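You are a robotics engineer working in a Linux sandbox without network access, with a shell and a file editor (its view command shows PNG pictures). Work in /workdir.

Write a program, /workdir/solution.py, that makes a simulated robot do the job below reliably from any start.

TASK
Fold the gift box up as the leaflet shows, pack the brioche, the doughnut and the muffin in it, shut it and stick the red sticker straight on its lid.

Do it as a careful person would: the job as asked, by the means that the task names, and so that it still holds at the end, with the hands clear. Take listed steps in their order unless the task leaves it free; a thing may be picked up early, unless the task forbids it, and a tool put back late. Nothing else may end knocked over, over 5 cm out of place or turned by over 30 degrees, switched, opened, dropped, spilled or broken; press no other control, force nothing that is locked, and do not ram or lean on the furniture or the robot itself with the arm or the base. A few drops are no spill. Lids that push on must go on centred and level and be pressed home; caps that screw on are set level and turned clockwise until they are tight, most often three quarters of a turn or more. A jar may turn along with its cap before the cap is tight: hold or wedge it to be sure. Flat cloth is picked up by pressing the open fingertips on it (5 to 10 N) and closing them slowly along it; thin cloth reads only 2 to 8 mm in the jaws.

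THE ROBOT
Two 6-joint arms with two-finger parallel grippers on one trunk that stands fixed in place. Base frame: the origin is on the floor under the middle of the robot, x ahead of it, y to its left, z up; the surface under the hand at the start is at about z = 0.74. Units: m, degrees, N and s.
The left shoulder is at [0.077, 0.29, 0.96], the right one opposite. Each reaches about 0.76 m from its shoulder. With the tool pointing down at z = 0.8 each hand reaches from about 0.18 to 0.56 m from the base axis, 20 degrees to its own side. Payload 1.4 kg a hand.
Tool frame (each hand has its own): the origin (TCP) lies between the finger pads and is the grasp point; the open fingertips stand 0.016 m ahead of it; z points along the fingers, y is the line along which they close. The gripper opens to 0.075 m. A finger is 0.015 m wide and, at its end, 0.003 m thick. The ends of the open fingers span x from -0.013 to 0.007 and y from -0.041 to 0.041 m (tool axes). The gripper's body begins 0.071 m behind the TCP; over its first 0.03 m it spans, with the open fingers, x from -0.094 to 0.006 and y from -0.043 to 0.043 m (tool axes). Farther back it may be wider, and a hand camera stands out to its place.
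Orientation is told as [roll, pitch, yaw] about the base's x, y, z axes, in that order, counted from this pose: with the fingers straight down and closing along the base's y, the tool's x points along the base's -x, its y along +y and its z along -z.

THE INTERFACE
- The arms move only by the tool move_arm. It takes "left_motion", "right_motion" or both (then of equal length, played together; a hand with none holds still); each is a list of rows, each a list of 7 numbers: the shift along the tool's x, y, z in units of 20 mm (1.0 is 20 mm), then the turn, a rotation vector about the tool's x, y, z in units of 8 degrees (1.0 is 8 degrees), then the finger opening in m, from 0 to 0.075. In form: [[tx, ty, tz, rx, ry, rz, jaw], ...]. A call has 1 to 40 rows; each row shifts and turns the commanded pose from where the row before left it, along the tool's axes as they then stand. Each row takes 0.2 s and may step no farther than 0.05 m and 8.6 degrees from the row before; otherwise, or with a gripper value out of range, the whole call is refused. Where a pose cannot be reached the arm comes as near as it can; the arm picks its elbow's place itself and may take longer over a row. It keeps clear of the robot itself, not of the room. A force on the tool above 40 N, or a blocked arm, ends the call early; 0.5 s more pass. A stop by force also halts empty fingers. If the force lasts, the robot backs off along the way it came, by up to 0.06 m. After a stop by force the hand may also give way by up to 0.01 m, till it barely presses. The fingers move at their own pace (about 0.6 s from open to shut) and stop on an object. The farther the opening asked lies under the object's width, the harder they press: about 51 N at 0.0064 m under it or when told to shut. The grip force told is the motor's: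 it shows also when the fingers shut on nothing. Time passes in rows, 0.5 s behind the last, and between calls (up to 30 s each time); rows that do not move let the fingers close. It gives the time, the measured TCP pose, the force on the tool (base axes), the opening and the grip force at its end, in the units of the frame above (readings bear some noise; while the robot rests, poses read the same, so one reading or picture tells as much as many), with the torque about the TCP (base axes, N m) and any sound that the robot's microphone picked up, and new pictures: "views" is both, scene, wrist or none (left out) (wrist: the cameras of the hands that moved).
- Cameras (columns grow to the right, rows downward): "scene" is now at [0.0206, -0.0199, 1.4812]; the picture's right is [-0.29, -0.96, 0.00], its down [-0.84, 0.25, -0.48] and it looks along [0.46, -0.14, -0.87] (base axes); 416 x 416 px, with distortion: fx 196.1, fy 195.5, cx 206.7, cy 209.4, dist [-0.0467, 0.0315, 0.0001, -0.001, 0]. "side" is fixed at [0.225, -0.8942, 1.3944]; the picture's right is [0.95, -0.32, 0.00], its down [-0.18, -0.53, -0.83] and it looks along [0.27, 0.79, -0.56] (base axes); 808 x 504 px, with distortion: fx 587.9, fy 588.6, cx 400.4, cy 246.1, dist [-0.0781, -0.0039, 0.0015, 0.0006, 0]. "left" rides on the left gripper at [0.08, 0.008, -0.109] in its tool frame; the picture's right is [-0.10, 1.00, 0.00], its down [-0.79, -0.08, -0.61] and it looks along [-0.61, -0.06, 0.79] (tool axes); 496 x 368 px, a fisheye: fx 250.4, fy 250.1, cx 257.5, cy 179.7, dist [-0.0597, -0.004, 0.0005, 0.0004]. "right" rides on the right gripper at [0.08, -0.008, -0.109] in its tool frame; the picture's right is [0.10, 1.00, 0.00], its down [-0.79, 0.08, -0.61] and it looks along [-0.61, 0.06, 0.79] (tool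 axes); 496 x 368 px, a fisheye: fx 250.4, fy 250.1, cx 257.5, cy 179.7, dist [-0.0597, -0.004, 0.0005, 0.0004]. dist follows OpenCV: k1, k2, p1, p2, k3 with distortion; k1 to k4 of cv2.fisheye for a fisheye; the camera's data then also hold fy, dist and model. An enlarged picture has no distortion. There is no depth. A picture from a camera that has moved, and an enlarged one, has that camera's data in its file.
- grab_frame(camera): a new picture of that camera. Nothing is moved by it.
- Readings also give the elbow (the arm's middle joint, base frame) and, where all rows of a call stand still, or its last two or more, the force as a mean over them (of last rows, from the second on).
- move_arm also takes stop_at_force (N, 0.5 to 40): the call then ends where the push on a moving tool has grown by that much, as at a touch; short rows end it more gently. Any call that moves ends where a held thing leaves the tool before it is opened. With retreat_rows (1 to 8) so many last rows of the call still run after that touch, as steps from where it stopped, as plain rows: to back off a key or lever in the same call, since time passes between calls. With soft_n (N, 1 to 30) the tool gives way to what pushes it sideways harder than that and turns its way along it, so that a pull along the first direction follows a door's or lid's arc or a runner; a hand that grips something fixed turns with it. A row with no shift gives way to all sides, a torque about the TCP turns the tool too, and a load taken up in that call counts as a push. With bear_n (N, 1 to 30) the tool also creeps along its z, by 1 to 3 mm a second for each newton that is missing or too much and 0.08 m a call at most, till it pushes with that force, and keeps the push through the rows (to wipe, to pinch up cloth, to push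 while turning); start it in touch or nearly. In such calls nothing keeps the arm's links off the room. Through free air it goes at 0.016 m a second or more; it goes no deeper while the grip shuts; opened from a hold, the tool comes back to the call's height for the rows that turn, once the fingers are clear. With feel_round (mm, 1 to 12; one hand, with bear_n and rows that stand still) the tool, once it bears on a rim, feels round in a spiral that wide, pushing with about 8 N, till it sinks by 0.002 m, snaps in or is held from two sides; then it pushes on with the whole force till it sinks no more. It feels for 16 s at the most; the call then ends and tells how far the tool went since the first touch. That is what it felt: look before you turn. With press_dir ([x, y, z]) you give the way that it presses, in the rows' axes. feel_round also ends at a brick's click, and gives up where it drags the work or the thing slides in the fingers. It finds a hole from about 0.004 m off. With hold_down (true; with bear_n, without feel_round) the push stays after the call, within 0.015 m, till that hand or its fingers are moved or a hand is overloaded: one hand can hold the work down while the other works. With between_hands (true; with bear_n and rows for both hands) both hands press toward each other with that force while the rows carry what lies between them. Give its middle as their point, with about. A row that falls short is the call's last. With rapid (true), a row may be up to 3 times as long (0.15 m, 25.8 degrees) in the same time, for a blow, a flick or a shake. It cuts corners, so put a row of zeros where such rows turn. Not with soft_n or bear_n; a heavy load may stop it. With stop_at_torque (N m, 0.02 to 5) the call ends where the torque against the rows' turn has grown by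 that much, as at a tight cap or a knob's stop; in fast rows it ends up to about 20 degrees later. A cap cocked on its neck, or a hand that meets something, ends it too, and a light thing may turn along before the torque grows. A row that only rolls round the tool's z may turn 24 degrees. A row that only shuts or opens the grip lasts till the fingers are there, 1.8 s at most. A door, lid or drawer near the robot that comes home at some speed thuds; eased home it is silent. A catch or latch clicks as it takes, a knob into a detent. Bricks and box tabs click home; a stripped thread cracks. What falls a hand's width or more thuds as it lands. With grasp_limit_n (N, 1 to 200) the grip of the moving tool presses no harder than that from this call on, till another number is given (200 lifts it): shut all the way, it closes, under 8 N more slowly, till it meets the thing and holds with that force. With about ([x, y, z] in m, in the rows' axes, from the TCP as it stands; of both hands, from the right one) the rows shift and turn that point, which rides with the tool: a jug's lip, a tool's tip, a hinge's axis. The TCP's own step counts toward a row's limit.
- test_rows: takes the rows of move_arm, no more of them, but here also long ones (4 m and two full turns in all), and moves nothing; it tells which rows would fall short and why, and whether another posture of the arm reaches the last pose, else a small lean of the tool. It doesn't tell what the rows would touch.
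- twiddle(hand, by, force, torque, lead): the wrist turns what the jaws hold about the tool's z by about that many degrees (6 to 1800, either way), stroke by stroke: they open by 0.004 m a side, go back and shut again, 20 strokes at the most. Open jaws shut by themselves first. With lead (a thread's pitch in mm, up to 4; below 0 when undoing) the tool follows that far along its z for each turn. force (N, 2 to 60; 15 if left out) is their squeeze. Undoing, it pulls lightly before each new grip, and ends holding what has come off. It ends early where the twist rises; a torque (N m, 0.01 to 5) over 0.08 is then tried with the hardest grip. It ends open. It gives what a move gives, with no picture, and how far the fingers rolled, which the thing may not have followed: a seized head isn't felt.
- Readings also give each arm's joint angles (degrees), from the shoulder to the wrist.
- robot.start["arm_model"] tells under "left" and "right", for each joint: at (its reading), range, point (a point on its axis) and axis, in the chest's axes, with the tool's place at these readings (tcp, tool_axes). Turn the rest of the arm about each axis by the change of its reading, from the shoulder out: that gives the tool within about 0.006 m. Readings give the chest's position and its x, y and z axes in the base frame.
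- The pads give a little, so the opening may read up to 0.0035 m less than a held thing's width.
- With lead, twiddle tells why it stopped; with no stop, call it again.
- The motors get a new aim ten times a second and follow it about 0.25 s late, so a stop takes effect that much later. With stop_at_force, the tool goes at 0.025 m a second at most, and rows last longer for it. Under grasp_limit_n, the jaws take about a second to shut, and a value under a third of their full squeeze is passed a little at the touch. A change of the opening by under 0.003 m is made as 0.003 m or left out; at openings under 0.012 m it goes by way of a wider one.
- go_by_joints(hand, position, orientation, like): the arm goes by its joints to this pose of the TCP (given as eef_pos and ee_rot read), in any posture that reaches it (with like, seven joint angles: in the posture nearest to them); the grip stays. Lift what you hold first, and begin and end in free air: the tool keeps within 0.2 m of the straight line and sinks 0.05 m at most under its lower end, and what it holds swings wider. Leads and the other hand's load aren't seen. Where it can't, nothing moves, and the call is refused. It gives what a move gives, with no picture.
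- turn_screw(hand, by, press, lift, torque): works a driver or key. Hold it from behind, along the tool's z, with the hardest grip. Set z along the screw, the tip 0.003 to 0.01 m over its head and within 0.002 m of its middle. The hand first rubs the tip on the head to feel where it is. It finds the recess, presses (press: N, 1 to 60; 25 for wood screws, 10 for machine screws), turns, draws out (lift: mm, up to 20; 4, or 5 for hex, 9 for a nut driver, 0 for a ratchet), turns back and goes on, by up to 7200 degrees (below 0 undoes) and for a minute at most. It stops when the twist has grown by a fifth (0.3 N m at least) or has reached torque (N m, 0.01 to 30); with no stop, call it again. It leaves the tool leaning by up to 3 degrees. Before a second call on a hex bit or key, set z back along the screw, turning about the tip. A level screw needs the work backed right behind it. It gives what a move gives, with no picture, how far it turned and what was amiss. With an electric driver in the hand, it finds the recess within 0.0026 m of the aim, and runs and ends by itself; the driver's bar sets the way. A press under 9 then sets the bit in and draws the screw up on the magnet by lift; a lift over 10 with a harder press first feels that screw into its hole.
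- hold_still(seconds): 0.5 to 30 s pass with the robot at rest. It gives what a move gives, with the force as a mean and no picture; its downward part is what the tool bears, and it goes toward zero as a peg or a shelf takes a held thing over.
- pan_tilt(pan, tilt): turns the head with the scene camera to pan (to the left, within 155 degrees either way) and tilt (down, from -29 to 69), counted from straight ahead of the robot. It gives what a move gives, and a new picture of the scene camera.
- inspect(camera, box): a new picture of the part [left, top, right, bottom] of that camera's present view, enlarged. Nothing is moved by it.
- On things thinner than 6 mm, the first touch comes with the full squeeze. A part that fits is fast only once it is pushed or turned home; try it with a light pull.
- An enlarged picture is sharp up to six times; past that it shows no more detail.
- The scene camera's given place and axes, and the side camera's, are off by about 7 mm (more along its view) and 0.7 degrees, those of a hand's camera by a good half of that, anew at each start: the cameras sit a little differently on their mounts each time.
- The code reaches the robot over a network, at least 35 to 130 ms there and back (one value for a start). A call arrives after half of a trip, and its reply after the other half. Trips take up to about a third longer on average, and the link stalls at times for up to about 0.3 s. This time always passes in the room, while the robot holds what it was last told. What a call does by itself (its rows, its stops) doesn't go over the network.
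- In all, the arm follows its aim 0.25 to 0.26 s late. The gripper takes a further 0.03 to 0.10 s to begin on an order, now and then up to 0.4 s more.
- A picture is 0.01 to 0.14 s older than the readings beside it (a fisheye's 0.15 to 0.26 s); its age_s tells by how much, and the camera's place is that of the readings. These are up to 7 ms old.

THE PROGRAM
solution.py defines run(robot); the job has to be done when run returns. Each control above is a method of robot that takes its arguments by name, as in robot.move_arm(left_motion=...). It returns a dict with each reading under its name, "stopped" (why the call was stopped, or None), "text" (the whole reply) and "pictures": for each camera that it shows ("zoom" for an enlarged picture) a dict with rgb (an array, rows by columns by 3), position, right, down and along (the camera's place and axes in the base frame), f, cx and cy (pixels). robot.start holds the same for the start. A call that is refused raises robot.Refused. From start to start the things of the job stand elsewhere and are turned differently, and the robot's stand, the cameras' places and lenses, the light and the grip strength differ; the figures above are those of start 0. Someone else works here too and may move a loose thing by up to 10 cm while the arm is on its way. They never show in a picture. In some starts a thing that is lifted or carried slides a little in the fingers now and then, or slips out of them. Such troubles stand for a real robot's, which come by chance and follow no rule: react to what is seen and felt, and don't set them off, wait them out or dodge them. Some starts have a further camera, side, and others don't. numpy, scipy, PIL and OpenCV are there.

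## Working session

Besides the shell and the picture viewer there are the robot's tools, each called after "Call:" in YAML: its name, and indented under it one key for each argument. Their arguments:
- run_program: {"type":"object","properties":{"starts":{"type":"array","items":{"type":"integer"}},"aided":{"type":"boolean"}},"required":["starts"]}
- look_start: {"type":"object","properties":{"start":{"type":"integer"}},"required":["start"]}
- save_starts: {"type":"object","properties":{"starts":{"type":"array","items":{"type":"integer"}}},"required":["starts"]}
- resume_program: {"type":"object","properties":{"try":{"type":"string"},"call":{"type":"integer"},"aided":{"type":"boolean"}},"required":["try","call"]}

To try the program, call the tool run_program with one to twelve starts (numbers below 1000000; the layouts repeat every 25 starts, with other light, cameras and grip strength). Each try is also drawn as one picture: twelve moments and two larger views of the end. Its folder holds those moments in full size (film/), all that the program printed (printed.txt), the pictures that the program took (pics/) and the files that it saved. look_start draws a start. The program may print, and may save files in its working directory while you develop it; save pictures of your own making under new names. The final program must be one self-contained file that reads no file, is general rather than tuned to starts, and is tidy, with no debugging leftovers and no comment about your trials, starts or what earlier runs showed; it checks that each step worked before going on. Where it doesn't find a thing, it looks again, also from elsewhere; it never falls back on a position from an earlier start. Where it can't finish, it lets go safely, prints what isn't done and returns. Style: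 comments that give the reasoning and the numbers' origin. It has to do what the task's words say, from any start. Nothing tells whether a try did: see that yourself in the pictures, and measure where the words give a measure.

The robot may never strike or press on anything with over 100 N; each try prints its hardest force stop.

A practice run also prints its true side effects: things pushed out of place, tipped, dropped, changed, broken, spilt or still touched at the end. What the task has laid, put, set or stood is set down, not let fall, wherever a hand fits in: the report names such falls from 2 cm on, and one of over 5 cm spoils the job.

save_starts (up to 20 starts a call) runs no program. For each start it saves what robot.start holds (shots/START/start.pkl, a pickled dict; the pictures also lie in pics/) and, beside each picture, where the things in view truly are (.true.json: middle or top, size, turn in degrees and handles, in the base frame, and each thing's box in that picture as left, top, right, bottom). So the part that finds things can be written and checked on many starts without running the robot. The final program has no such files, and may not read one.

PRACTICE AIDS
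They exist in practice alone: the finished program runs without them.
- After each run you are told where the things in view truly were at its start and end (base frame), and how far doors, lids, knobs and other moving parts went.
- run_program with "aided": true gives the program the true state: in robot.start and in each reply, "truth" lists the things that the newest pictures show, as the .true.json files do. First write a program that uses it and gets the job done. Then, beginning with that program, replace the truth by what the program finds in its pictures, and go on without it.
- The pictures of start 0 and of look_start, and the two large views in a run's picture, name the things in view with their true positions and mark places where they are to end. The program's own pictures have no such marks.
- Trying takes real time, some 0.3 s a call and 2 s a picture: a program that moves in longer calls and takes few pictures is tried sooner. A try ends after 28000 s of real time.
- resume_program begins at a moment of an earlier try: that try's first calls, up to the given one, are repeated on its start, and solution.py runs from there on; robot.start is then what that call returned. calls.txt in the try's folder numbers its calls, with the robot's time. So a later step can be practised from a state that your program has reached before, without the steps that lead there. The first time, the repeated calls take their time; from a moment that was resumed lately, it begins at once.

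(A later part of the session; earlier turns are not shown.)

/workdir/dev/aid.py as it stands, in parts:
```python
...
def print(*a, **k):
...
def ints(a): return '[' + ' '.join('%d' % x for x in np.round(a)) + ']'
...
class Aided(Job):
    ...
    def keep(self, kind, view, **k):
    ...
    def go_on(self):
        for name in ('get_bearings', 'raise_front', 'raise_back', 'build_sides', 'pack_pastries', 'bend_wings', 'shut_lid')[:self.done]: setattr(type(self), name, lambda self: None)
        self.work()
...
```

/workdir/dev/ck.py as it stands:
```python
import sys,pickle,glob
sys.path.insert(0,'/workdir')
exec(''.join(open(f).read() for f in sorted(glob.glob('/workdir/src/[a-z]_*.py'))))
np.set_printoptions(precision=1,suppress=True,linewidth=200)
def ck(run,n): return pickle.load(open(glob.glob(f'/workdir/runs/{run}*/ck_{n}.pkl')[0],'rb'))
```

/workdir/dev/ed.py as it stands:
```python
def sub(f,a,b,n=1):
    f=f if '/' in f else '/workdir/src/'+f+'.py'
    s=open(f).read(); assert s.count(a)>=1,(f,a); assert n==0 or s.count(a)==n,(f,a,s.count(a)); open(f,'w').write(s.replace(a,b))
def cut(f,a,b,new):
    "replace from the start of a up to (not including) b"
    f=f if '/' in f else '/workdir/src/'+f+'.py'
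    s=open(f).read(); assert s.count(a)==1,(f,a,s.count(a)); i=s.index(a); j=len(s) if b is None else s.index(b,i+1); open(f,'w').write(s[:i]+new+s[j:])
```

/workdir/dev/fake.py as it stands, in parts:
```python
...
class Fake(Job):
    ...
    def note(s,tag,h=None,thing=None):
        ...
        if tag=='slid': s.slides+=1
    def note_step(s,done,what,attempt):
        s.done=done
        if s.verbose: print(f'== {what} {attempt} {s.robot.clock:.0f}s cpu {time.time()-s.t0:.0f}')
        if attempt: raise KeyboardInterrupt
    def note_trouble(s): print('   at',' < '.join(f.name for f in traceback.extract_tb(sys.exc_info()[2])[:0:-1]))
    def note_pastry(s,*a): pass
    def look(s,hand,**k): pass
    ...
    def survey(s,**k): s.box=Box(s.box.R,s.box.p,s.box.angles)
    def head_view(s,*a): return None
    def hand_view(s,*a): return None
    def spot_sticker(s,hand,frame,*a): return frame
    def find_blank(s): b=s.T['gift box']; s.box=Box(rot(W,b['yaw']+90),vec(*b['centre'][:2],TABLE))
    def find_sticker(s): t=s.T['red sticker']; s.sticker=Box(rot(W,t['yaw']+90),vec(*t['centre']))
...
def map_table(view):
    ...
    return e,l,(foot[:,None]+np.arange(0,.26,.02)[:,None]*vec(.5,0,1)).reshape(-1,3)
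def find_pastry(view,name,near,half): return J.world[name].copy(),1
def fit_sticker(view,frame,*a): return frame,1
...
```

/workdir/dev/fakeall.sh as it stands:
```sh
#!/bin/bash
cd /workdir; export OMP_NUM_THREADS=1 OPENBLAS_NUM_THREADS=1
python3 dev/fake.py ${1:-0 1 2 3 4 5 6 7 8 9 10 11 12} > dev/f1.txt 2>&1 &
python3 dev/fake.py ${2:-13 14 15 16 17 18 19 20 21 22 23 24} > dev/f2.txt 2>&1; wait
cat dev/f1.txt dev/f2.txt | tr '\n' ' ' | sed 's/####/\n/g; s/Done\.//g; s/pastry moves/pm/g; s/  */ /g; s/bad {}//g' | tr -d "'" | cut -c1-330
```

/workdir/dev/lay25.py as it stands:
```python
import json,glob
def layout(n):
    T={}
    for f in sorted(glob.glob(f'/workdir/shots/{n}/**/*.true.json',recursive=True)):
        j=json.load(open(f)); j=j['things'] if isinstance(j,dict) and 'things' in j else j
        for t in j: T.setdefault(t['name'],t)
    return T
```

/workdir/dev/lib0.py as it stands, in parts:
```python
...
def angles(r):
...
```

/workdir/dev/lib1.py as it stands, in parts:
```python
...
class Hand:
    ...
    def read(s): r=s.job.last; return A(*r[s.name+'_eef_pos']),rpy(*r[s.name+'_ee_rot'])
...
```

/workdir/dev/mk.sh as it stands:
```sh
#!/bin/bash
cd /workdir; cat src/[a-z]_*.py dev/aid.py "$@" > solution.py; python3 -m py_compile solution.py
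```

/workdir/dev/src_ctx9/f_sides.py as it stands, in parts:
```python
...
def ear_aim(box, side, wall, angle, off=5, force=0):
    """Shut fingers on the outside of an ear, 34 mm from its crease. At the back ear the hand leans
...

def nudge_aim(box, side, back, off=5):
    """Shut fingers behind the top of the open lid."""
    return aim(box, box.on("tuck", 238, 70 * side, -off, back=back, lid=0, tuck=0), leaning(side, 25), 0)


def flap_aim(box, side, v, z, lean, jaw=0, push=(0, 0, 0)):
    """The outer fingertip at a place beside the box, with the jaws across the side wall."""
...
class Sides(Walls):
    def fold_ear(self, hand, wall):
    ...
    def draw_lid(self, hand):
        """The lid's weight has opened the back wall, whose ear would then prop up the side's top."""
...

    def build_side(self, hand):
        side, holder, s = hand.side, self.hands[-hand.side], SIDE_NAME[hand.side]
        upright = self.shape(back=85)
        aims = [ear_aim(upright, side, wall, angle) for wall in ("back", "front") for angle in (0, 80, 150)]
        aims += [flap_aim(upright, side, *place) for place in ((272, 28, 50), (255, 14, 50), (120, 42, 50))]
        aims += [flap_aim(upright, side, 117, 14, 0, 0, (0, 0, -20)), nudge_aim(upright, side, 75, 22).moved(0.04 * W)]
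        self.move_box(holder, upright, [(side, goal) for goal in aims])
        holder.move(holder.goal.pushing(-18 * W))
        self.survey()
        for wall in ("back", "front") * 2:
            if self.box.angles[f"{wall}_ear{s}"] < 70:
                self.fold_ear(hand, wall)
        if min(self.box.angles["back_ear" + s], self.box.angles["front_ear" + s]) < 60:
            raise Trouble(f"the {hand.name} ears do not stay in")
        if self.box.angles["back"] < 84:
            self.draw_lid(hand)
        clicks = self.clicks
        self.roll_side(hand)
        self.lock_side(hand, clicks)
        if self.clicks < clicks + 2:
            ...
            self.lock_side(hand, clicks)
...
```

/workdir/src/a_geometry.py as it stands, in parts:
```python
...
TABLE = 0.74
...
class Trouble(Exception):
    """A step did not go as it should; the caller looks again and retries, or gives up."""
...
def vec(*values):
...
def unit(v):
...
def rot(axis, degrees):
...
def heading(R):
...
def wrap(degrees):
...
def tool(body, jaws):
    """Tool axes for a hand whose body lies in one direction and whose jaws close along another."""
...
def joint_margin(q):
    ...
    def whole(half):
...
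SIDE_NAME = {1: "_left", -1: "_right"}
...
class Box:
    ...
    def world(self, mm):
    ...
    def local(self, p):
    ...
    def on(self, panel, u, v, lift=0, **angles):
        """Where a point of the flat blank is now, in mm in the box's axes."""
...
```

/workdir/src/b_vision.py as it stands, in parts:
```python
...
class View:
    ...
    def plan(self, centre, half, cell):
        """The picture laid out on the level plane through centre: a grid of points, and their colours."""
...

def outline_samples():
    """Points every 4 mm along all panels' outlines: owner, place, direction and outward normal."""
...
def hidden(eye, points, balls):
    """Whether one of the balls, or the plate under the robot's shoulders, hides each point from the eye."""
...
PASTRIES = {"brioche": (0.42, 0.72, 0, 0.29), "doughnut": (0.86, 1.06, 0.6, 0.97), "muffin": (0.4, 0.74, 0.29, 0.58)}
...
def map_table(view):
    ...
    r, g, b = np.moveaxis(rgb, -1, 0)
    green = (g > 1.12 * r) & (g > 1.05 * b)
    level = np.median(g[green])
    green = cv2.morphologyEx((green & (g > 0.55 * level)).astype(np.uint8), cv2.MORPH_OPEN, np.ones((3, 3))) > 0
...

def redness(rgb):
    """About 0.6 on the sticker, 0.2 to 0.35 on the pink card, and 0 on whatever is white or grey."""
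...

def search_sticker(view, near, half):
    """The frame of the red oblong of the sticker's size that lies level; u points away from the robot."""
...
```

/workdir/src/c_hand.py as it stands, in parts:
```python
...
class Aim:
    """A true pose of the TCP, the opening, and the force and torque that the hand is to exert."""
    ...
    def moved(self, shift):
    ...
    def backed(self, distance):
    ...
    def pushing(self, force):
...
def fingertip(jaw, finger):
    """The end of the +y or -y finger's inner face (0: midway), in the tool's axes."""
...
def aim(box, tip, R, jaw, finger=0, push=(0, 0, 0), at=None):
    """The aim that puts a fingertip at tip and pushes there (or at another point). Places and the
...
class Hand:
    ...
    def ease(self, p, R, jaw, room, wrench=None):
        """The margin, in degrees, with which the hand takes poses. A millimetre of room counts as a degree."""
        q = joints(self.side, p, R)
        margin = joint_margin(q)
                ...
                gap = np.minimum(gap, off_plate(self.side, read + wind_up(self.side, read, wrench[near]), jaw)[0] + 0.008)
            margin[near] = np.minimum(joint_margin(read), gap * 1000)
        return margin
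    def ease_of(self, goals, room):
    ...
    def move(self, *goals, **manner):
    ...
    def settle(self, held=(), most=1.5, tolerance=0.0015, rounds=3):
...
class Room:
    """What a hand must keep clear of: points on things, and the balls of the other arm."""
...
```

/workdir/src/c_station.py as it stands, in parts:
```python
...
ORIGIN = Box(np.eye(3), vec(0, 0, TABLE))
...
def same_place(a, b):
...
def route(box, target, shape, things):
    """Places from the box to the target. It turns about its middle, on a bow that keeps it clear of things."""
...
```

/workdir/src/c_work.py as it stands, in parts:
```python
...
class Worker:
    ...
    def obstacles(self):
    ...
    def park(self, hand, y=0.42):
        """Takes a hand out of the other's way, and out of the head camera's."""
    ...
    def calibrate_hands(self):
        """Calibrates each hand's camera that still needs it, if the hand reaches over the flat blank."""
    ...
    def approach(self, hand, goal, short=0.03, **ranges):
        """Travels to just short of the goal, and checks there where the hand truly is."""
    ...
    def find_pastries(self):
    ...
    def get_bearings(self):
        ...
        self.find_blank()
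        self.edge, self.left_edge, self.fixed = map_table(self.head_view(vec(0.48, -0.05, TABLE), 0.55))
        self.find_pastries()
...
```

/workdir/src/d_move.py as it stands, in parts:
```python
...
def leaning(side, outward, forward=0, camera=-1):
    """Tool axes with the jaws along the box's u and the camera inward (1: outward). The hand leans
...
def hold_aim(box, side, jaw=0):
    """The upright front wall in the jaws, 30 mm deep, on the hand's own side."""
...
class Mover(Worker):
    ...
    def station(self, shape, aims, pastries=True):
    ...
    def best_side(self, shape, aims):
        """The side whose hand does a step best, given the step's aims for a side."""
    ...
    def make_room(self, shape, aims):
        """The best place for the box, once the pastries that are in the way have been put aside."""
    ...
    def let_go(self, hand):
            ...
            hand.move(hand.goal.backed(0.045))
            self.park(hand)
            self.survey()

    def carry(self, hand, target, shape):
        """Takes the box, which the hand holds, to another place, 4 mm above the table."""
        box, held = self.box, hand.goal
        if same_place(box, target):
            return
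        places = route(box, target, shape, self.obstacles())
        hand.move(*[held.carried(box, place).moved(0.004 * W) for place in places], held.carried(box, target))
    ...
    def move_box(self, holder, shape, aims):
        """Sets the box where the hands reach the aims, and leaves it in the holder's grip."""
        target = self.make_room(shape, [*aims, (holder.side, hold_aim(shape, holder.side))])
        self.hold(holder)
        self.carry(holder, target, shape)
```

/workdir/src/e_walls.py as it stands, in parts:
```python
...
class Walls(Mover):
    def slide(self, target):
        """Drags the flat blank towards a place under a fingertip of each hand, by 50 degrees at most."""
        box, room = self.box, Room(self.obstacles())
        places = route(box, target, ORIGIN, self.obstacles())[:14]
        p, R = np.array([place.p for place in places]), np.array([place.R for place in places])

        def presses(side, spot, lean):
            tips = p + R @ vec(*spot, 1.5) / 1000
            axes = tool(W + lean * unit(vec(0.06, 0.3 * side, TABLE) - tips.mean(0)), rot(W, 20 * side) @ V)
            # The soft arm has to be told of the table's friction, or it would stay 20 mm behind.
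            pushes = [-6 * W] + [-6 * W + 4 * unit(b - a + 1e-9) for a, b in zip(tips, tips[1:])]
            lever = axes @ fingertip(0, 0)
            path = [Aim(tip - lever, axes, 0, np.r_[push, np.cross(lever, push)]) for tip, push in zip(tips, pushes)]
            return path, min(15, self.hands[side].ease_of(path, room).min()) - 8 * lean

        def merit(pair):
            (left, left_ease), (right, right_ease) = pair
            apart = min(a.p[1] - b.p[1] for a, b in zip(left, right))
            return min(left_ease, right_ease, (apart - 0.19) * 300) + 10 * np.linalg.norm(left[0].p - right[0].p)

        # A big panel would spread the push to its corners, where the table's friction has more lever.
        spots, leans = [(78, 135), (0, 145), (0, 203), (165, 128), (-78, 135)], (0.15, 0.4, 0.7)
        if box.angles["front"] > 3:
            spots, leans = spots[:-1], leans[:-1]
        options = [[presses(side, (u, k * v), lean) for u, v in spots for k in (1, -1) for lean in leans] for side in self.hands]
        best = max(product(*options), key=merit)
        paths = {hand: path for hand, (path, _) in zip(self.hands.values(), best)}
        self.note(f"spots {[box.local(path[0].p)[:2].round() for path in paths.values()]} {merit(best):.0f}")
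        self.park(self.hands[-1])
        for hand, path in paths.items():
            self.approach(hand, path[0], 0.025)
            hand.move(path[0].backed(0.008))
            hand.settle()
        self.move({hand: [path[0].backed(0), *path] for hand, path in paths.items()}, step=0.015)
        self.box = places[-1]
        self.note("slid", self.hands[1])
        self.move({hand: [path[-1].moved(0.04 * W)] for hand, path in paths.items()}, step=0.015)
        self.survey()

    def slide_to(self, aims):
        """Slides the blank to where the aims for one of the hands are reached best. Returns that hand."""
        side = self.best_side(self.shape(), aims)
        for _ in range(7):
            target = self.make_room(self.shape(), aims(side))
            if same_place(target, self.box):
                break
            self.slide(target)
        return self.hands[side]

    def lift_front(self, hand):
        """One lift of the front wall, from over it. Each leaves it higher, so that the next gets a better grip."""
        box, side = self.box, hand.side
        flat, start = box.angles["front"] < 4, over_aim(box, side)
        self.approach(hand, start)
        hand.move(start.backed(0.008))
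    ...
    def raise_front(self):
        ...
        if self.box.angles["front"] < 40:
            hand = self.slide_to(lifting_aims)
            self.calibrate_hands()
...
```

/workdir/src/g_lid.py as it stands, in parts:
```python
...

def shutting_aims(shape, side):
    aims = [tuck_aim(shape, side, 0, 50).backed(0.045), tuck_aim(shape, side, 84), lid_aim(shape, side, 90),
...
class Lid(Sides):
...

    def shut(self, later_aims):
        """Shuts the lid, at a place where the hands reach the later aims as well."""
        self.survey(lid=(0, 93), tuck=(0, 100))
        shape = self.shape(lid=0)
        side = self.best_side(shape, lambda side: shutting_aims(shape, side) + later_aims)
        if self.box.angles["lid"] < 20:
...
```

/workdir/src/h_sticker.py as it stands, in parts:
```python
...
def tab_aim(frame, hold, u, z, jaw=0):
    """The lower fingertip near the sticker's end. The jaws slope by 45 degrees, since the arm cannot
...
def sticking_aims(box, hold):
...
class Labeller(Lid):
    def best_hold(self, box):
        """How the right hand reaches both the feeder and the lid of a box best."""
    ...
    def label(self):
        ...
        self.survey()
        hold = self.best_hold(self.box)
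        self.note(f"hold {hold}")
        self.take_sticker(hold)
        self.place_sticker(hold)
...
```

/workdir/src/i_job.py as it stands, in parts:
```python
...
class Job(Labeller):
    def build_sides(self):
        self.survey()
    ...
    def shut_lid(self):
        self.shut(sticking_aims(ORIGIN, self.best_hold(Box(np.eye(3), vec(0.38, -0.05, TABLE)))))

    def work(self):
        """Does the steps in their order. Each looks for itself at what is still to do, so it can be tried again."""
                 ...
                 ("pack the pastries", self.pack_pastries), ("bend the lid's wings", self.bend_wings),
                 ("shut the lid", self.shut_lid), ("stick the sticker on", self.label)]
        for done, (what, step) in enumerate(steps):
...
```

```bash
cd /workdir && python3 - <<'E'
exec(open('dev/ed.py').read())
sub('c_hand','''"""The margin, in degrees, with which the hand takes poses. A millimetre of room counts as a degree."""''','''"""The margin, in degrees, with which the hand takes poses. A millimetre of room counts as a
        degree, and the joints' ends count as 4 degrees farther, as so much of a turn is not missed."""''')
sub('c_hand',"margin[near] = np.minimum(joint_margin(read), gap * 1000)","margin[near] = np.minimum(joint_margin(read) + 4, gap * 1000)")
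sub('f_sides',"return aim(box, box.on(\"tuck\", 238, 70 * side, -off, back=back, lid=0, tuck=0), leaning(side, 25), 0)",
 "return aim(box, box.on(\"tuck\", 238, 70 * side, -off, back=back, lid=0, tuck=0), tool(W + 0.4 * side * V, V), 0)")
sub('f_sides',"def nudge_aim(box, side, back, off=5):","def nudge_aim(box, side, back, off=7):")
cut('f_sides',"    def build_side(self, hand):","        if min(self.box.angles[\"back_ear\"",'''    def side_aims(self, side):
        """The aims for the back ear, for the front ear, and for the side wall."""
        upright = self.shape(back=85)
        ears = [[ear_aim(upright, side, wall, 0, 16).backed(0.04)] + [ear_aim(upright, side, wall, angle) for angle in (0, 80, 150)]
                for wall in ("back", "front")]
        wall = [flap_aim(upright, side, *place) for place in ((272, 28, 50), (255, 14, 50), (120, 42, 50))]
        wall += [flap_aim(upright, side, 117, 14, 0, 0, (0, 0, -20)), nudge_aim(upright, side, 75, 22).moved(0.04 * W)]
        return [[(side, goal) for goal in goals] for goals in (*ears, wall)]

    def clamp(self, holder, aims, *later):
        """Holds the box down at a place for the aims; if it can, at one that suits the later aims too."""
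        shape, together = self.shape(back=85), sum(later, aims)
        if self.station(shape, [*together, (holder.side, hold_aim(shape, holder.side))])[1] < 9:
            aims = together
        self.move_box(holder, shape, aims)
        holder.move(holder.goal.pushing(-18 * W))
        self.survey()

    def build_side(self, hand):
        side, holder, s = hand.side, self.hands[-hand.side], SIDE_NAME[hand.side]
        aims = self.side_aims(side)
        for stage, wall in [(0, "back"), (1, "front")] * 2:
            if self.box.angles[f"{wall}_ear{s}"] < 70:
                self.clamp(holder, *aims[stage:])
                self.fold_ear(hand, wall)
''')
sub('f_sides',"""        if self.box.angles["back"] < 84:
            self.draw_lid(hand)""","""        self.clamp(holder, aims[2])
        if self.box.angles["back"] < 84:
            self.draw_lid(hand)""")
sub('f_sides',"""        self.park(hand)""","""        self.park(hand)

    def build_sides(self):
        self.survey()
        self.find_pastries()
        # The side with more room comes first; without its flap, the box can be moved away from what crowds the other.
        for side in sorted(self.hands, key=lambda side: self.station(self.shape(back=85), self.side_aims(side)[2])[1]):
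            if self.box.angles["inner" + SIDE_NAME[side]] < 85:
                self.build_side(self.hands[side])""")
cut('i_job',"    def build_sides(self):","    def work(self):","")
sub('i_job',"self.shut_lid","self.shut")
sub('dev/aid.py',"'shut_lid'","'shut'")
sub('d_move',"""        self.hold(holder)
        self.carry(holder, target, shape)""","""        self.hold(holder)
        if not same_place(self.box, target):
            self.park(self.hands[-holder.side])
        self.carry(holder, target, shape)""")
g='g_lid'
sub(g,'''    def shut(self, later_aims):
        """Shuts the lid, at a place where the hands reach the later aims as well."""
''','''    def shut(self):
''')
sub(g,"shutting_aims(shape, side) + later_aims","shutting_aims(shape, side)",2)
e='e_walls'
cut(e,"    def slide(self, target):","    def slide_to(self",'''    def slide(self, target):
        """Drags the flat blank or the shut box towards a place under a fingertip of each hand, by 50 degrees at most."""
        box, room = self.box, Room(self.obstacles())
        places = route(box, target, self.shape(), self.obstacles())[:14]
        p, R = np.array([place.p for place in places]), np.array([place.R for place in places])
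        # A big panel would spread the push to its corners, where the table's friction has more lever.
        spots, height, press, leans = [(78, 135), (0, 145), (0, 203), (165, 128), (-78, 135)], 1.5, 6, (0.15, 0.4, 0.7)
        if box.angles["lid"] > 80:
            spots, height, press = [(-25, 92), (25, 92)], 57.5, 3
        elif box.angles["front"] > 3:
            spots, leans = spots[:-1], leans[:-1]

        def presses(side, spot, lean):
            tips = p + R @ vec(*spot, height) / 1000
            axes = tool(W + lean * unit(vec(0.06, 0.3 * side, TABLE) - tips.mean(0)), rot(W, 20 * side) @ V)
            # The soft arm has to be told of the table's friction, or it would stay 20 mm behind.
            pushes = [-press * W] + [press * (0.66 * unit(b - a + 1e-9) - W) for a, b in zip(tips, tips[1:])]
            lever = axes @ fingertip(0, 0)
            path = [Aim(tip - lever, axes, 0, np.r_[push, np.cross(lever, push)]) for tip, push in zip(tips, pushes)]
            return path, min(15, self.hands[side].ease_of(path, room).min()) - 8 * lean

        def merit(pair):
            (left, left_ease), (right, right_ease) = pair
            # The hands are widest some 120 mm behind the TCP.
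            apart = min(a.backed(0.12).p[1] - b.backed(0.12).p[1] for a, b in zip(left, right))
            return min(left_ease, right_ease, (apart - 0.21) * 300) + 10 * np.linalg.norm(left[0].p - right[0].p)

        options = [[presses(side, (u, k * v), lean) for u, v in spots for k in (1, -1) for lean in leans] for side in self.hands]
        best = max(product(*options), key=merit)
        paths = {hand: path for hand, (path, _) in zip(self.hands.values(), best)}
        self.note(f"spots {[box.local(path[0].p)[:2].round().tolist() for path in paths.values()]} {merit(best):.0f}")
        self.park(self.hands[-1])
        for hand, path in paths.items():
            self.approach(hand, path[0], 0.025)
            hand.move(path[0].backed(0.008))
            hand.settle()
        self.move({hand: [path[0].backed(0), *path] for hand, path in paths.items()}, step=0.015)
        self.box = places[-1]
        self.note("slid", self.hands[1])
        self.move({hand: [path[-1].moved(0.04 * W)] for hand, path in paths.items()}, step=0.015)
        self.survey()

''')
cut(e,"    def slide_to(self","    def lift_front",'''    def slide_to(self, aims):
        """Slides the box to where the hands reach the aims."""
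        for _ in range(7):
            target = self.make_room(self.shape(), aims)
            if same_place(target, self.box):
                break
            self.slide(target)

    def slide_for(self, aims):
        """Slides the blank to where one of the hands does a step best, and returns that hand."""
        side = self.best_side(self.shape(), aims)
        self.slide_to(aims(side))
        return self.hands[side]

''')
sub(e,"hand = self.slide_to(","hand = self.slide_for(",2)
h='h_sticker'
cut(h,"    def best_hold(self, box):","    def spot_sticker",'''    def best_hold(self):
        """The hold with which the right hand reaches both the feeder and, at some place, the lid best."""
        room, costs = Room(self.fixed), {}
        for hold in product((1, -1), range(-45, 46, 15)):
            at = lambda *args: tab_aim(self.sticker, hold, *args)
            margin = self.hands[-1].ease_of([at(-34, -12, 36).backed(0.04), at(-18, 5), at(-40, 80)], room).min()
            costs[hold] = max(18 - margin, 0)**2 / 20 + abs(hold[1]) / 10
        holds = sorted(costs, key=costs.get)[:6]
        return min(holds, key=lambda hold: costs[hold] + self.station(self.shape(), sticking_aims(ORIGIN, hold))[1])

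''')
sub(h,"""        hold = self.best_hold(self.box)
        self.note(f"hold {hold}")
""","""        hold = self.best_hold()
        self.note(f"hold {hold}")
        self.slide_to(sticking_aims(ORIGIN, hold))
        self.park(self.hands[1])
""")
v='b_vision'
sub(v,"""    green = (g > 1.12 * r) & (g > 1.05 * b)
    level""","""    green = is_green(rgb)
    level""")
sub(v,"def outline_samples():",'''def is_green(rgb):
    r, g, b = np.moveaxis(rgb, -1, 0)
    return (g > 1.12 * r) & (g > 1.05 * b)


def outline_samples():''')
sub(v,"def redness(rgb):",'''def map_clutter(sights, sticker, edge):
    """Points on whatever stands to the right of the feeder, taken to be as tall as the packets, 160 mm.
    Each sight is a view and the arms that hide some of it."""
    seen = bare = False
    for view, (centres, radii) in sights:
        points, rgb = view.plan(vec(0.45, -0.6, TABLE), 0.36, 0.006)
        seen |= ~hidden(view.p, points, (np.vstack([centres, sticker.world((45, 0, -35))]), np.r_[radii + 0.015, 0.105]))
        bare |= is_green(cv2.GaussianBlur(rgb, (0, 0), 0.7))
    taken = seen & ~bare & (points[..., 0] > edge + 0.015) & (points[..., 1] < sticker.p[1] - 0.08)
    taken = cv2.morphologyEx(taken.astype(np.uint8), cv2.MORPH_OPEN, np.ones((3, 3))) > 0
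    return (points[::3, ::3][taken[::3, ::3], None] + np.arange(0, 0.17, 0.02)[:, None] * W).reshape(-1, 3)


def redness(rgb):''')
cut('c_work',"        self.edge, self.left_edge, self.fixed = map_table(",None,'''        whole = lambda: (self.head_view(vec(0.48, -0.05, TABLE), 0.9), self.balls())
        sights = [whole()]
        self.edge, self.left_edge, leaflets = map_table(sights[0][0])
        self.fixed = leaflets
        self.find_pastries()
        if len(self.pastries) < len(PASTRIES):
            raise Trouble("the head camera does not find all the pastries")
        self.find_sticker()
        self.park(self.hands[-1], 0.05)
        sights.append(whole())
        # The feeder reaches 110 mm beyond the sticker.
        feeder = self.sticker.world(np.mgrid[-35:111:14.5, -60:61:15, -75:1:25].reshape(3, -1).T)
        self.fixed = np.vstack([leaflets, feeder, map_clutter(sights, self.sticker, self.edge)])
        self.note_map(sights)
        self.calibrate_hands()
''')
sub('dev/aid.py',"    def note_step(","""    def note_map(self, sights):
        for view, balls in sights: self.keep('map', view, fixed=self.fixed, mballs=balls, edge=self.edge, sticker=(self.sticker.R, self.sticker.p))
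        b = self.things.get('brioche'); s = self.things.get('red sticker')
        if b and s: print(f"   edge {self.edge:.3f}({b['centre'][0] - .095:.2f}) left {self.left_edge:.3f}({b['centre'][1] + .105:.2f}) sticker off{ints((self.sticker.p - s['centre']) * 1000)} {wrap(heading(self.sticker.R) - s['yaw'] - 90):.0f}")
    def note_step(""")
sub('dev/fake.py',"def find_pastry(","def map_clutter(*a): return np.vstack([np.mgrid[J.edge+.13:.8:.02,0:1,0:.17:.02].reshape(3,-1).T+vec(0,J.left_edge-.983,TABLE),np.mgrid[J.edge+.03:.8:.02,0:1,0:.17:.02].reshape(3,-1).T+vec(0,J.left_edge-1.06,TABLE)])\ndef find_pastry(")
sub('dev/fake.py',"    def note_pastry(","    def note_map(s,*a): pass\n    def note_pastry(")
E
dev/fakeall.sh
```

```text
 layout 0 639s cpu 40 pm 5 slides 2 costs 1:6.2 1:0.0 2:5.5 2:0.0 3:8.7 3:3.0 3:47.2 3:3.9 3:0.4 3:32.8 4:0.0 5:0.0 5:0.0 6:10.0 7:2.3 bad {(things, r, roll_side, travel): 0, (things, r, label, take_sticker): -1, (arm, r, label, place_sticker): -5} 
 layout 1 662s cpu 53 pm 5 slides 3 costs 1:5.4 1:0.1 2:6.6 2:0.1 3:0.1 3:4.6 3:54.2 3:0.2 3:0.4 3:32.8 4:0.0 5:0.0 5:0.0 6:5.2 7:5.0 7:0.0 bad {(things, r, label, take_sticker): -1} 
 layout 2 Trying to build the side walls: there is no place on the table where the hands reach all that they must. at make_room < move_box < clamp < build_side < build_sides 371s cpu 31 pm 3 slides 3 costs 1:6.7 1:0.1 2:31.8 2:8.1 2:1.9 3:0.0 3:0.0 3:33.2 3:0.2 3:0.4  
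 layout 3 Trying to build the side walls: there is no place on the table where the hands reach all that they must. at make_room < move_box < clamp < build_side < build_sides 365s cpu 30 pm 3 slides 2 costs 1:6.0 1:0.2 2:18.7 2:0.1 3:4.3 3:4.2 3:32.6 3:0.2 3:0.4  
 layout 4 Trying to build the side walls: there is no place on the table where the hands reach all that they must. at make_room < move_box < clamp < build_side < build_sides 343s cpu 27 pm 3 slides 2 costs 1:5.1 1:0.0 2:5.5 2:0.0 3:6.3 3:0.6 3:58.5 3:0.2 3:0.4  
 layout 5 631s cpu 55 pm 5 slides 3 costs 1:6.5 1:0.2 2:9.0 2:2.4 3:5.3 3:0.2 3:41.7 3:2.3 3:3.8 3:56.5 4:0.0 5:0.0 5:0.0 6:5.2 7:5.0 7:0.0 bad {(things, r, roll_side, travel): -5, (things, r, build_side, roll_side): -15, (things, r, label, take_sticker): -1} 
 layout 6 662s cpu 50 pm 7 slides 3 costs 1:13.8 1:0.0 2:4.5 2:0.0 3:6.2 3:0.1 3:32.2 3:4.6 3:0.0 3:51.5 4:0.0 5:0.0 5:0.0 6:5.2 7:4.4 7:0.0 bad {(things, r, label, take_sticker): -1, (arm, r, label, place_sticker): -5} 
 layout 7 662s cpu 55 pm 5 slides 3 costs 1:5.2 1:0.2 2:6.8 2:0.1 3:5.4 3:5.1 3:54.4 3:0.2 3:0.4 3:32.8 4:0.0 5:0.0 5:0.0 6:5.2 7:4.4 7:0.0 bad {(things, r, build_side, fold_ear): -4, (things, r, label, take_sticker): -1, (arm, r, label, place_sticker): -5} 
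 layout 8 681s cpu 54 pm 6 slides 4 costs 1:4.9 1:0.1 2:7.4 2:4.5 2:0.0 3:5.1 3:4.5 3:35.1 3:4.8 3:0.1 3:57.1 4:0.0 5:0.0 5:0.0 6:5.2 7:4.4 7:0.0 bad {(things, r, label, take_sticker): -1, (arm, r, label, place_sticker): -5} 
 layout 9 630s cpu 49 pm 5 slides 3 costs 1:8.4 1:2.2 2:5.8 2:0.0 3:4.9 3:0.0 3:31.9 3:4.6 3:0.0 3:33.4 4:4.9 4:4.9 5:0.0 5:4.6 6:5.1 7:5.0 7:0.0 bad {(things, r, label, take_sticker): -1} 
 layout 10 640s cpu 48 pm 6 slides 2 costs 1:7.8 1:0.0 2:6.4 2:0.9 3:5.9 3:0.0 3:31.9 3:5.5 3:0.0 3:31.7 4:0.0 5:0.0 5:0.0 6:5.2 7:0.0 bad {(arm, r, label, place_sticker): -5} 
 layout 11 627s cpu 36 pm 5 slides 2 costs 1:5.9 1:0.0 2:5.5 2:0.1 3:6.4 3:2.0 3:37.5 3:5.0 3:0.3 3:62.1 4:0.0 5:0.0 5:0.0 6:10.0 7:2.3 bad {(things, r, label, take_sticker): -1, (arm, r, label, place_sticker): -5} 
 layout 12 709s cpu 48 pm 9 slides 2 costs 1:19.5 1:2.9 2:29.0 2:13.3 3:0.0 3:4.5 3:33.4 3:0.2 3:0.4 3:33.9 4:0.0 5:0.0 5:0.0 6:5.2 7:0.0 bad {(things, l, take, grip): -8, (things, l, put_aside, set_down): -8, (things, l, put_aside, take): 0, (things, r, roll_side, travel): -5, (things, r, build_side, roll_side): -1, (things, l,
 layout 13 Trying to build the side walls: there is no place on the table where the hands reach all that they must. at make_room < move_box < clamp < build_side < build_sides 307s cpu 21 pm 2 slides 1 costs 1:0.2 2:5.5 2:0.1 3:6.4 3:0.0 3:59.1 3:0.2 3:0.4  
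 layout 14 572s cpu 43 pm 4 slides 0 costs 1:2.8 2:2.6 3:6.9 3:0.0 3:32.2 3:5.3 3:0.0 3:32.6 4:0.0 5:0.0 5:0.0 6:5.2 7:0.0 bad {(arm, r, label, place_sticker): -5} 
 layout 15 651s cpu 40 pm 5 slides 3 costs 1:4.5 1:0.0 2:6.3 2:0.0 3:7.6 3:0.9 3:59.3 3:5.2 3:0.0 3:31.8 4:0.0 5:0.0 5:0.0 6:10.0 7:4.9 7:0.0 bad {(things, r, label, take_sticker): -1} 
 layout 16 Trying to build the side walls: there is no place on the table where the hands reach all that they must. at make_room < move_box < clamp < build_side < build_sides 306s cpu 21 pm 1 slides 2 costs 1:4.7 1:0.0 2:4.4 2:0.0 3:5.3 3:0.0 3:32.1 3:0.2 3:0.4  
 layout 17 657s cpu 48 pm 7 slides 3 costs 1:6.6 1:0.0 2:6.1 2:0.0 3:5.8 3:0.0 3:33.2 3:0.2 3:0.4 3:35.3 4:0.0 5:0.0 5:0.0 6:5.2 7:4.4 7:0.0 bad {(things, r, label, take_sticker): -1, (arm, r, label, place_sticker): -5} 
 layout 18 657s cpu 54 pm 6 slides 2 costs 1:0.0 2:5.5 2:0.0 3:4.9 3:4.3 3:38.4 3:5.0 3:0.3 3:58.5 4:0.0 5:0.0 5:0.0 6:5.2 7:4.4 7:0.0 bad {(things, r, label, take_sticker): -1, (arm, r, label, place_sticker): -5} 
 layout 19 Trying to build the side walls: there is no place on the table where the hands reach all that they must. at make_room < move_box < clamp < build_side < build_sides 345s cpu 27 pm 3 slides 2 costs 1:6.7 1:0.3 2:21.4 2:0.0 3:5.8 3:0.0 3:33.5 3:0.2 3:0.4  
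 layout 20 Trying to build the side walls: there is no place on the table where the hands reach all that they must. at make_room < move_box < clamp < build_side < build_sides 332s cpu 24 pm 3 slides 1 costs 1:8.7 2:13.6 2:3.0 3:0.0 3:0.0 3:33.0 3:0.2 3:0.4  
 layout 21 594s cpu 39 pm 4 slides 2 costs 1:6.0 1:0.0 2:4.9 2:0.0 3:7.5 3:0.0 3:31.7 3:0.2 3:0.4 3:55.8 4:0.0 5:0.0 5:0.0 6:10.0 7:2.3 bad {(things, r, label, take_sticker): -1, (arm, r, label, place_sticker): -5} 
 layout 22 601s cpu 38 pm 4 slides 2 costs 1:7.3 1:0.2 2:5.1 2:0.0 3:6.1 3:0.0 3:32.5 3:4.7 3:0.0 3:33.4 4:0.0 5:0.0 5:0.0 6:10.0 7:2.3 bad {(things, r, label, take_sticker): -1, (arm, r, label, place_sticker): -5} 
 layout 23 Trying to build the side walls: there is no place on the table where the hands reach all that they must. at make_room < move_box < clamp < build_side < build_sides 378s cpu 28 pm 3 slides 3 costs 1:8.6 2:10.5 2:8.2 2:6.0 2:0.0 3:0.0 3:0.0 3:33.5 3:4.6 3:4.7  
 layout 24 Trying to build the side walls: the left hand cannot reach. at travel < approach < hold < move_box < clamp < build_side < build_sides 216s cpu 9 pm 3 slides 2 costs 1:8.0 1:3.7 2:6.0 2:0.0 3:7.3  
```

```bash
cd /workdir && wc -l src/*.py && cat dev/mk.sh && cat dev/full.py && cat src/f_sides.py
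```

```text
   259 src/a_geometry.py
   370 src/b_vision.py
   230 src/c_hand.py
    63 src/c_station.py
   290 src/c_work.py
   175 src/d_move.py
   248 src/e_walls.py
   153 src/f_sides.py
   188 src/g_lid.py
   109 src/h_sticker.py
    29 src/i_job.py
  2114 total
#!/bin/bash
cd /workdir; cat src/[a-z]_*.py dev/aid.py "$@" > solution.py; python3 -m py_compile solution.py
def experiment(j, L, R):
    j.tries = 2
    j.work()


# ---------------------------------------------------------------- the ears and the side walls

def ear_aim(box, side, wall, angle, off=5, force=0):
    """Shut fingers on the outside of an ear, 34 mm from its crease. At the back ear the hand leans
    out round the lid's wing, and then away from the lid."""
    name, end = f"{wall}_ear{SIDE_NAME[side]}", 1 if wall == "back" else -1
    height = np.interp(angle, (40, 130), (30, 15))
    tip, onward = (box.on(name, end * (52 + height), 147.5 * side, lift, **{name: angle}) for lift in (-off, 1 - off))
    if wall == "back":
        R = leaning(side, np.interp(angle, (40, 110), (38, 20)), np.interp(angle, (10, 100), (0, -23)))
    else:
        R = leaning(side, 22, np.interp(angle, (60, 145), (-12, 4)))
    return aim(box, tip, R, 0, 0, force * (onward - tip))


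def nudge_aim(box, side, back, off=7):
    """Shut fingers behind the top of the open lid."""
    return aim(box, box.on("tuck", 238, 70 * side, -off, back=back, lid=0, tuck=0), tool(W + 0.4 * side * V, V), 0)


def flap_aim(box, side, v, z, lean, jaw=0, push=(0, 0, 0)):
    """The outer fingertip at a place beside the box, with the jaws across the side wall."""
    R = rot(U, -side * lean) @ rot(V, -25) @ tool(W, V)
    return aim(box, (-15, v * side, z), R, jaw, side, vec(*push) * (1, side, 1))


class Sides(Walls):
    def fold_ear(self, hand, wall):
        box, side = self.box, hand.side
        name = f"{wall}_ear{SIDE_NAME[side]}"
        self.approach(hand, ear_aim(box, side, wall, 0, 16), 0.04, back=(50, 95))
        hand.move(ear_aim(box, side, wall, 0, 16))
        hand.settle()
        goals = []
        for angle in np.linspace(10, 150, 11):
            if wall == "back":
                # The push on the back ear first draws its wall upright and in the end leans it back.
                box.angles["back"] = np.interp(angle, (10, 40, 100, 150), (78, 86, 86, 80))
            goals.append(ear_aim(box, side, wall, angle, force=0.5 + angle / 120))
        hand.move(*goals, step=0.012)
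        hand.settle()
        self.wait(4)
        self.note(name, hand)
        hand.lag = np.zeros(6)
        hand.move(*[ear_aim(box, side, wall, angle) for angle in (130, 110, 90, 70)], step=0.015)
        hand.move(hand.goal.backed(0.05))
        box.angles[name] = 86
        self.look(hand, back=(50, 95), **{name: (0, 100)})

    def draw_lid(self, hand):
        """The lid's weight has opened the back wall, whose ear would then prop up the side's top."""
        box, side = self.box, hand.side
        start = nudge_aim(box, side, box.angles["back"], 22)
        hand.travel(start.moved(0.04 * W))
        hand.move(start, *[nudge_aim(box, side, k) for k in (85, 92, 100)], step=0.012)
        hand.settle()
        self.note("drawn", hand)
        hand.move(nudge_aim(box, side, 83, 12), nudge_aim(box, side, 83, 12).moved(0.04 * W), step=0.012)
        box.angles.update(back=83, lid=6)

    def roll_side(self, hand):
        """The holder tilts the box, so that a finger gets under the flap; that finger then raises the
        outer wall, while the other one curls the rest over the ears."""
        box, side, holder = self.box, hand.side, self.hands[-hand.side]
        at = lambda *args, **more: flap_aim(box, side, *args, **more)
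        held, pivot, R = holder.goal, box.world((0, -116 * side, 0)), rot(box.R[:, 0], 7 * side)
        self.approach(hand, at(255, 16, 50), 0.02)
        holder.move(held.carried(box, Box(R @ box.R, pivot + R @ (box.p - pivot))))
        holder.settle([W], 3)
        hand.move(at(255, 14, 50))
        hand.settle()
        self.note("tilted", holder)
        hand.move(at(200, 14, 50), step=0.015)
        holder.lag = np.zeros(6)
        holder.move(*[held.backed(0)] * 3, held.pushing(-18 * W))
        self.note("under", hand)
        hand.move(at(180, 34, 50), at(174, 38, 50, 48), at(151, 42, 52, 48), step=0.008)
        self.note("up", hand)
        hand.move(at(120, 42, 52, 48, (0, -2, 0)), step=0.008)
        hand.move(*[at(119, 42, lean, 40 + lean / 6, (0, -1.5, -1)) for lean in (38, 25, 12, 0)], degrees=4)
        hand.settle()
        self.note("over", hand)
        hand.move(at(118, 38, 0, 32), at(118, 30, 0, 26), at(118, 15, 0, 26), step=0.005)

    def lock_side(self, hand, clicks):
        """Squeezes the inner wall upright and wipes it down, till both its tabs have clicked home."""
        at = lambda *args, **more: flap_aim(self.box, hand.side, *args, **more)
        self.note("low", hand)
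        hand.grip(0, 30)
        self.note("squeezed", hand)
        hand.grip(12)
        hand.move(at(118, 32, 0, 12))
        hand.grip(0, 15)
        for z, force in ((30, 8), (26, 14), (22, 16), (20, 19), (18, 22)):
            if self.clicks >= clicks + 2:
                break
            hand.move(at(113.5, z, 0, 0, (0, 0, -force)), step=0.01)
            self.note("pushed", hand)
        hand.move(hand.goal.backed(0))
        hand.grip(26)

    def side_aims(self, side):
        """The aims for the back ear, for the front ear, and for the side wall."""
        upright = self.shape(back=85)
        ears = [[ear_aim(upright, side, wall, 0, 16).backed(0.04)] + [ear_aim(upright, side, wall, angle) for angle in (0, 80, 150)]
                for wall in ("back", "front")]
        wall = [flap_aim(upright, side, *place) for place in ((272, 28, 50), (255, 14, 50), (120, 42, 50))]
        wall += [flap_aim(upright, side, 117, 14, 0, 0, (0, 0, -20)), nudge_aim(upright, side, 75, 22).moved(0.04 * W)]
        return [[(side, goal) for goal in goals] for goals in (*ears, wall)]

    def clamp(self, holder, aims, *later):
        """Holds the box down at a place for the aims; if it can, at one that suits the later aims too."""
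        shape, together = self.shape(back=85), sum(later, aims)
        if self.station(shape, [*together, (holder.side, hold_aim(shape, holder.side))])[1] < 9:
            aims = together
        self.move_box(holder, shape, aims)
        holder.move(holder.goal.pushing(-18 * W))
        self.survey()

    def build_side(self, hand):
        side, holder, s = hand.side, self.hands[-hand.side], SIDE_NAME[hand.side]
        aims = self.side_aims(side)
        for stage, wall in [(0, "back"), (1, "front")] * 2:
            if self.box.angles[f"{wall}_ear{s}"] < 70:
                self.clamp(holder, *aims[stage:])
                self.fold_ear(hand, wall)
        if min(self.box.angles["back_ear" + s], self.box.angles["front_ear" + s]) < 60:
            raise Trouble(f"the {hand.name} ears do not stay in")
        self.clamp(holder, aims[2])
        if self.box.angles["back"] < 84:
            self.draw_lid(hand)
        clicks = self.clicks
        self.roll_side(hand)
        self.lock_side(hand, clicks)
        if self.clicks < clicks + 2:
            hand.move(flap_aim(self.box, side, 118, 15, 0, 26), step=0.005)
            self.lock_side(hand, clicks)
        hand.move(hand.goal.moved(0.07 * W))
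        self.note("rest", hand)
        if self.clicks < clicks + 2:
            raise Trouble(f"the {hand.name} side does not click home")
        self.box.angles.update({name + s: 90 for name in ("outer", "top", "inner", "front_ear", "back_ear")}, front=89, back=88, lid=0)
        self.park(hand)

    def build_sides(self):
        self.survey()
        self.find_pastries()
        # The side with more room comes first; without its flap, the box can be moved away from what crowds the other.
        for side in sorted(self.hands, key=lambda side: self.station(self.shape(back=85), self.side_aims(side)[2])[1]):
            if self.box.angles["inner" + SIDE_NAME[side]] < 85:
                self.build_side(self.hands[side])
```

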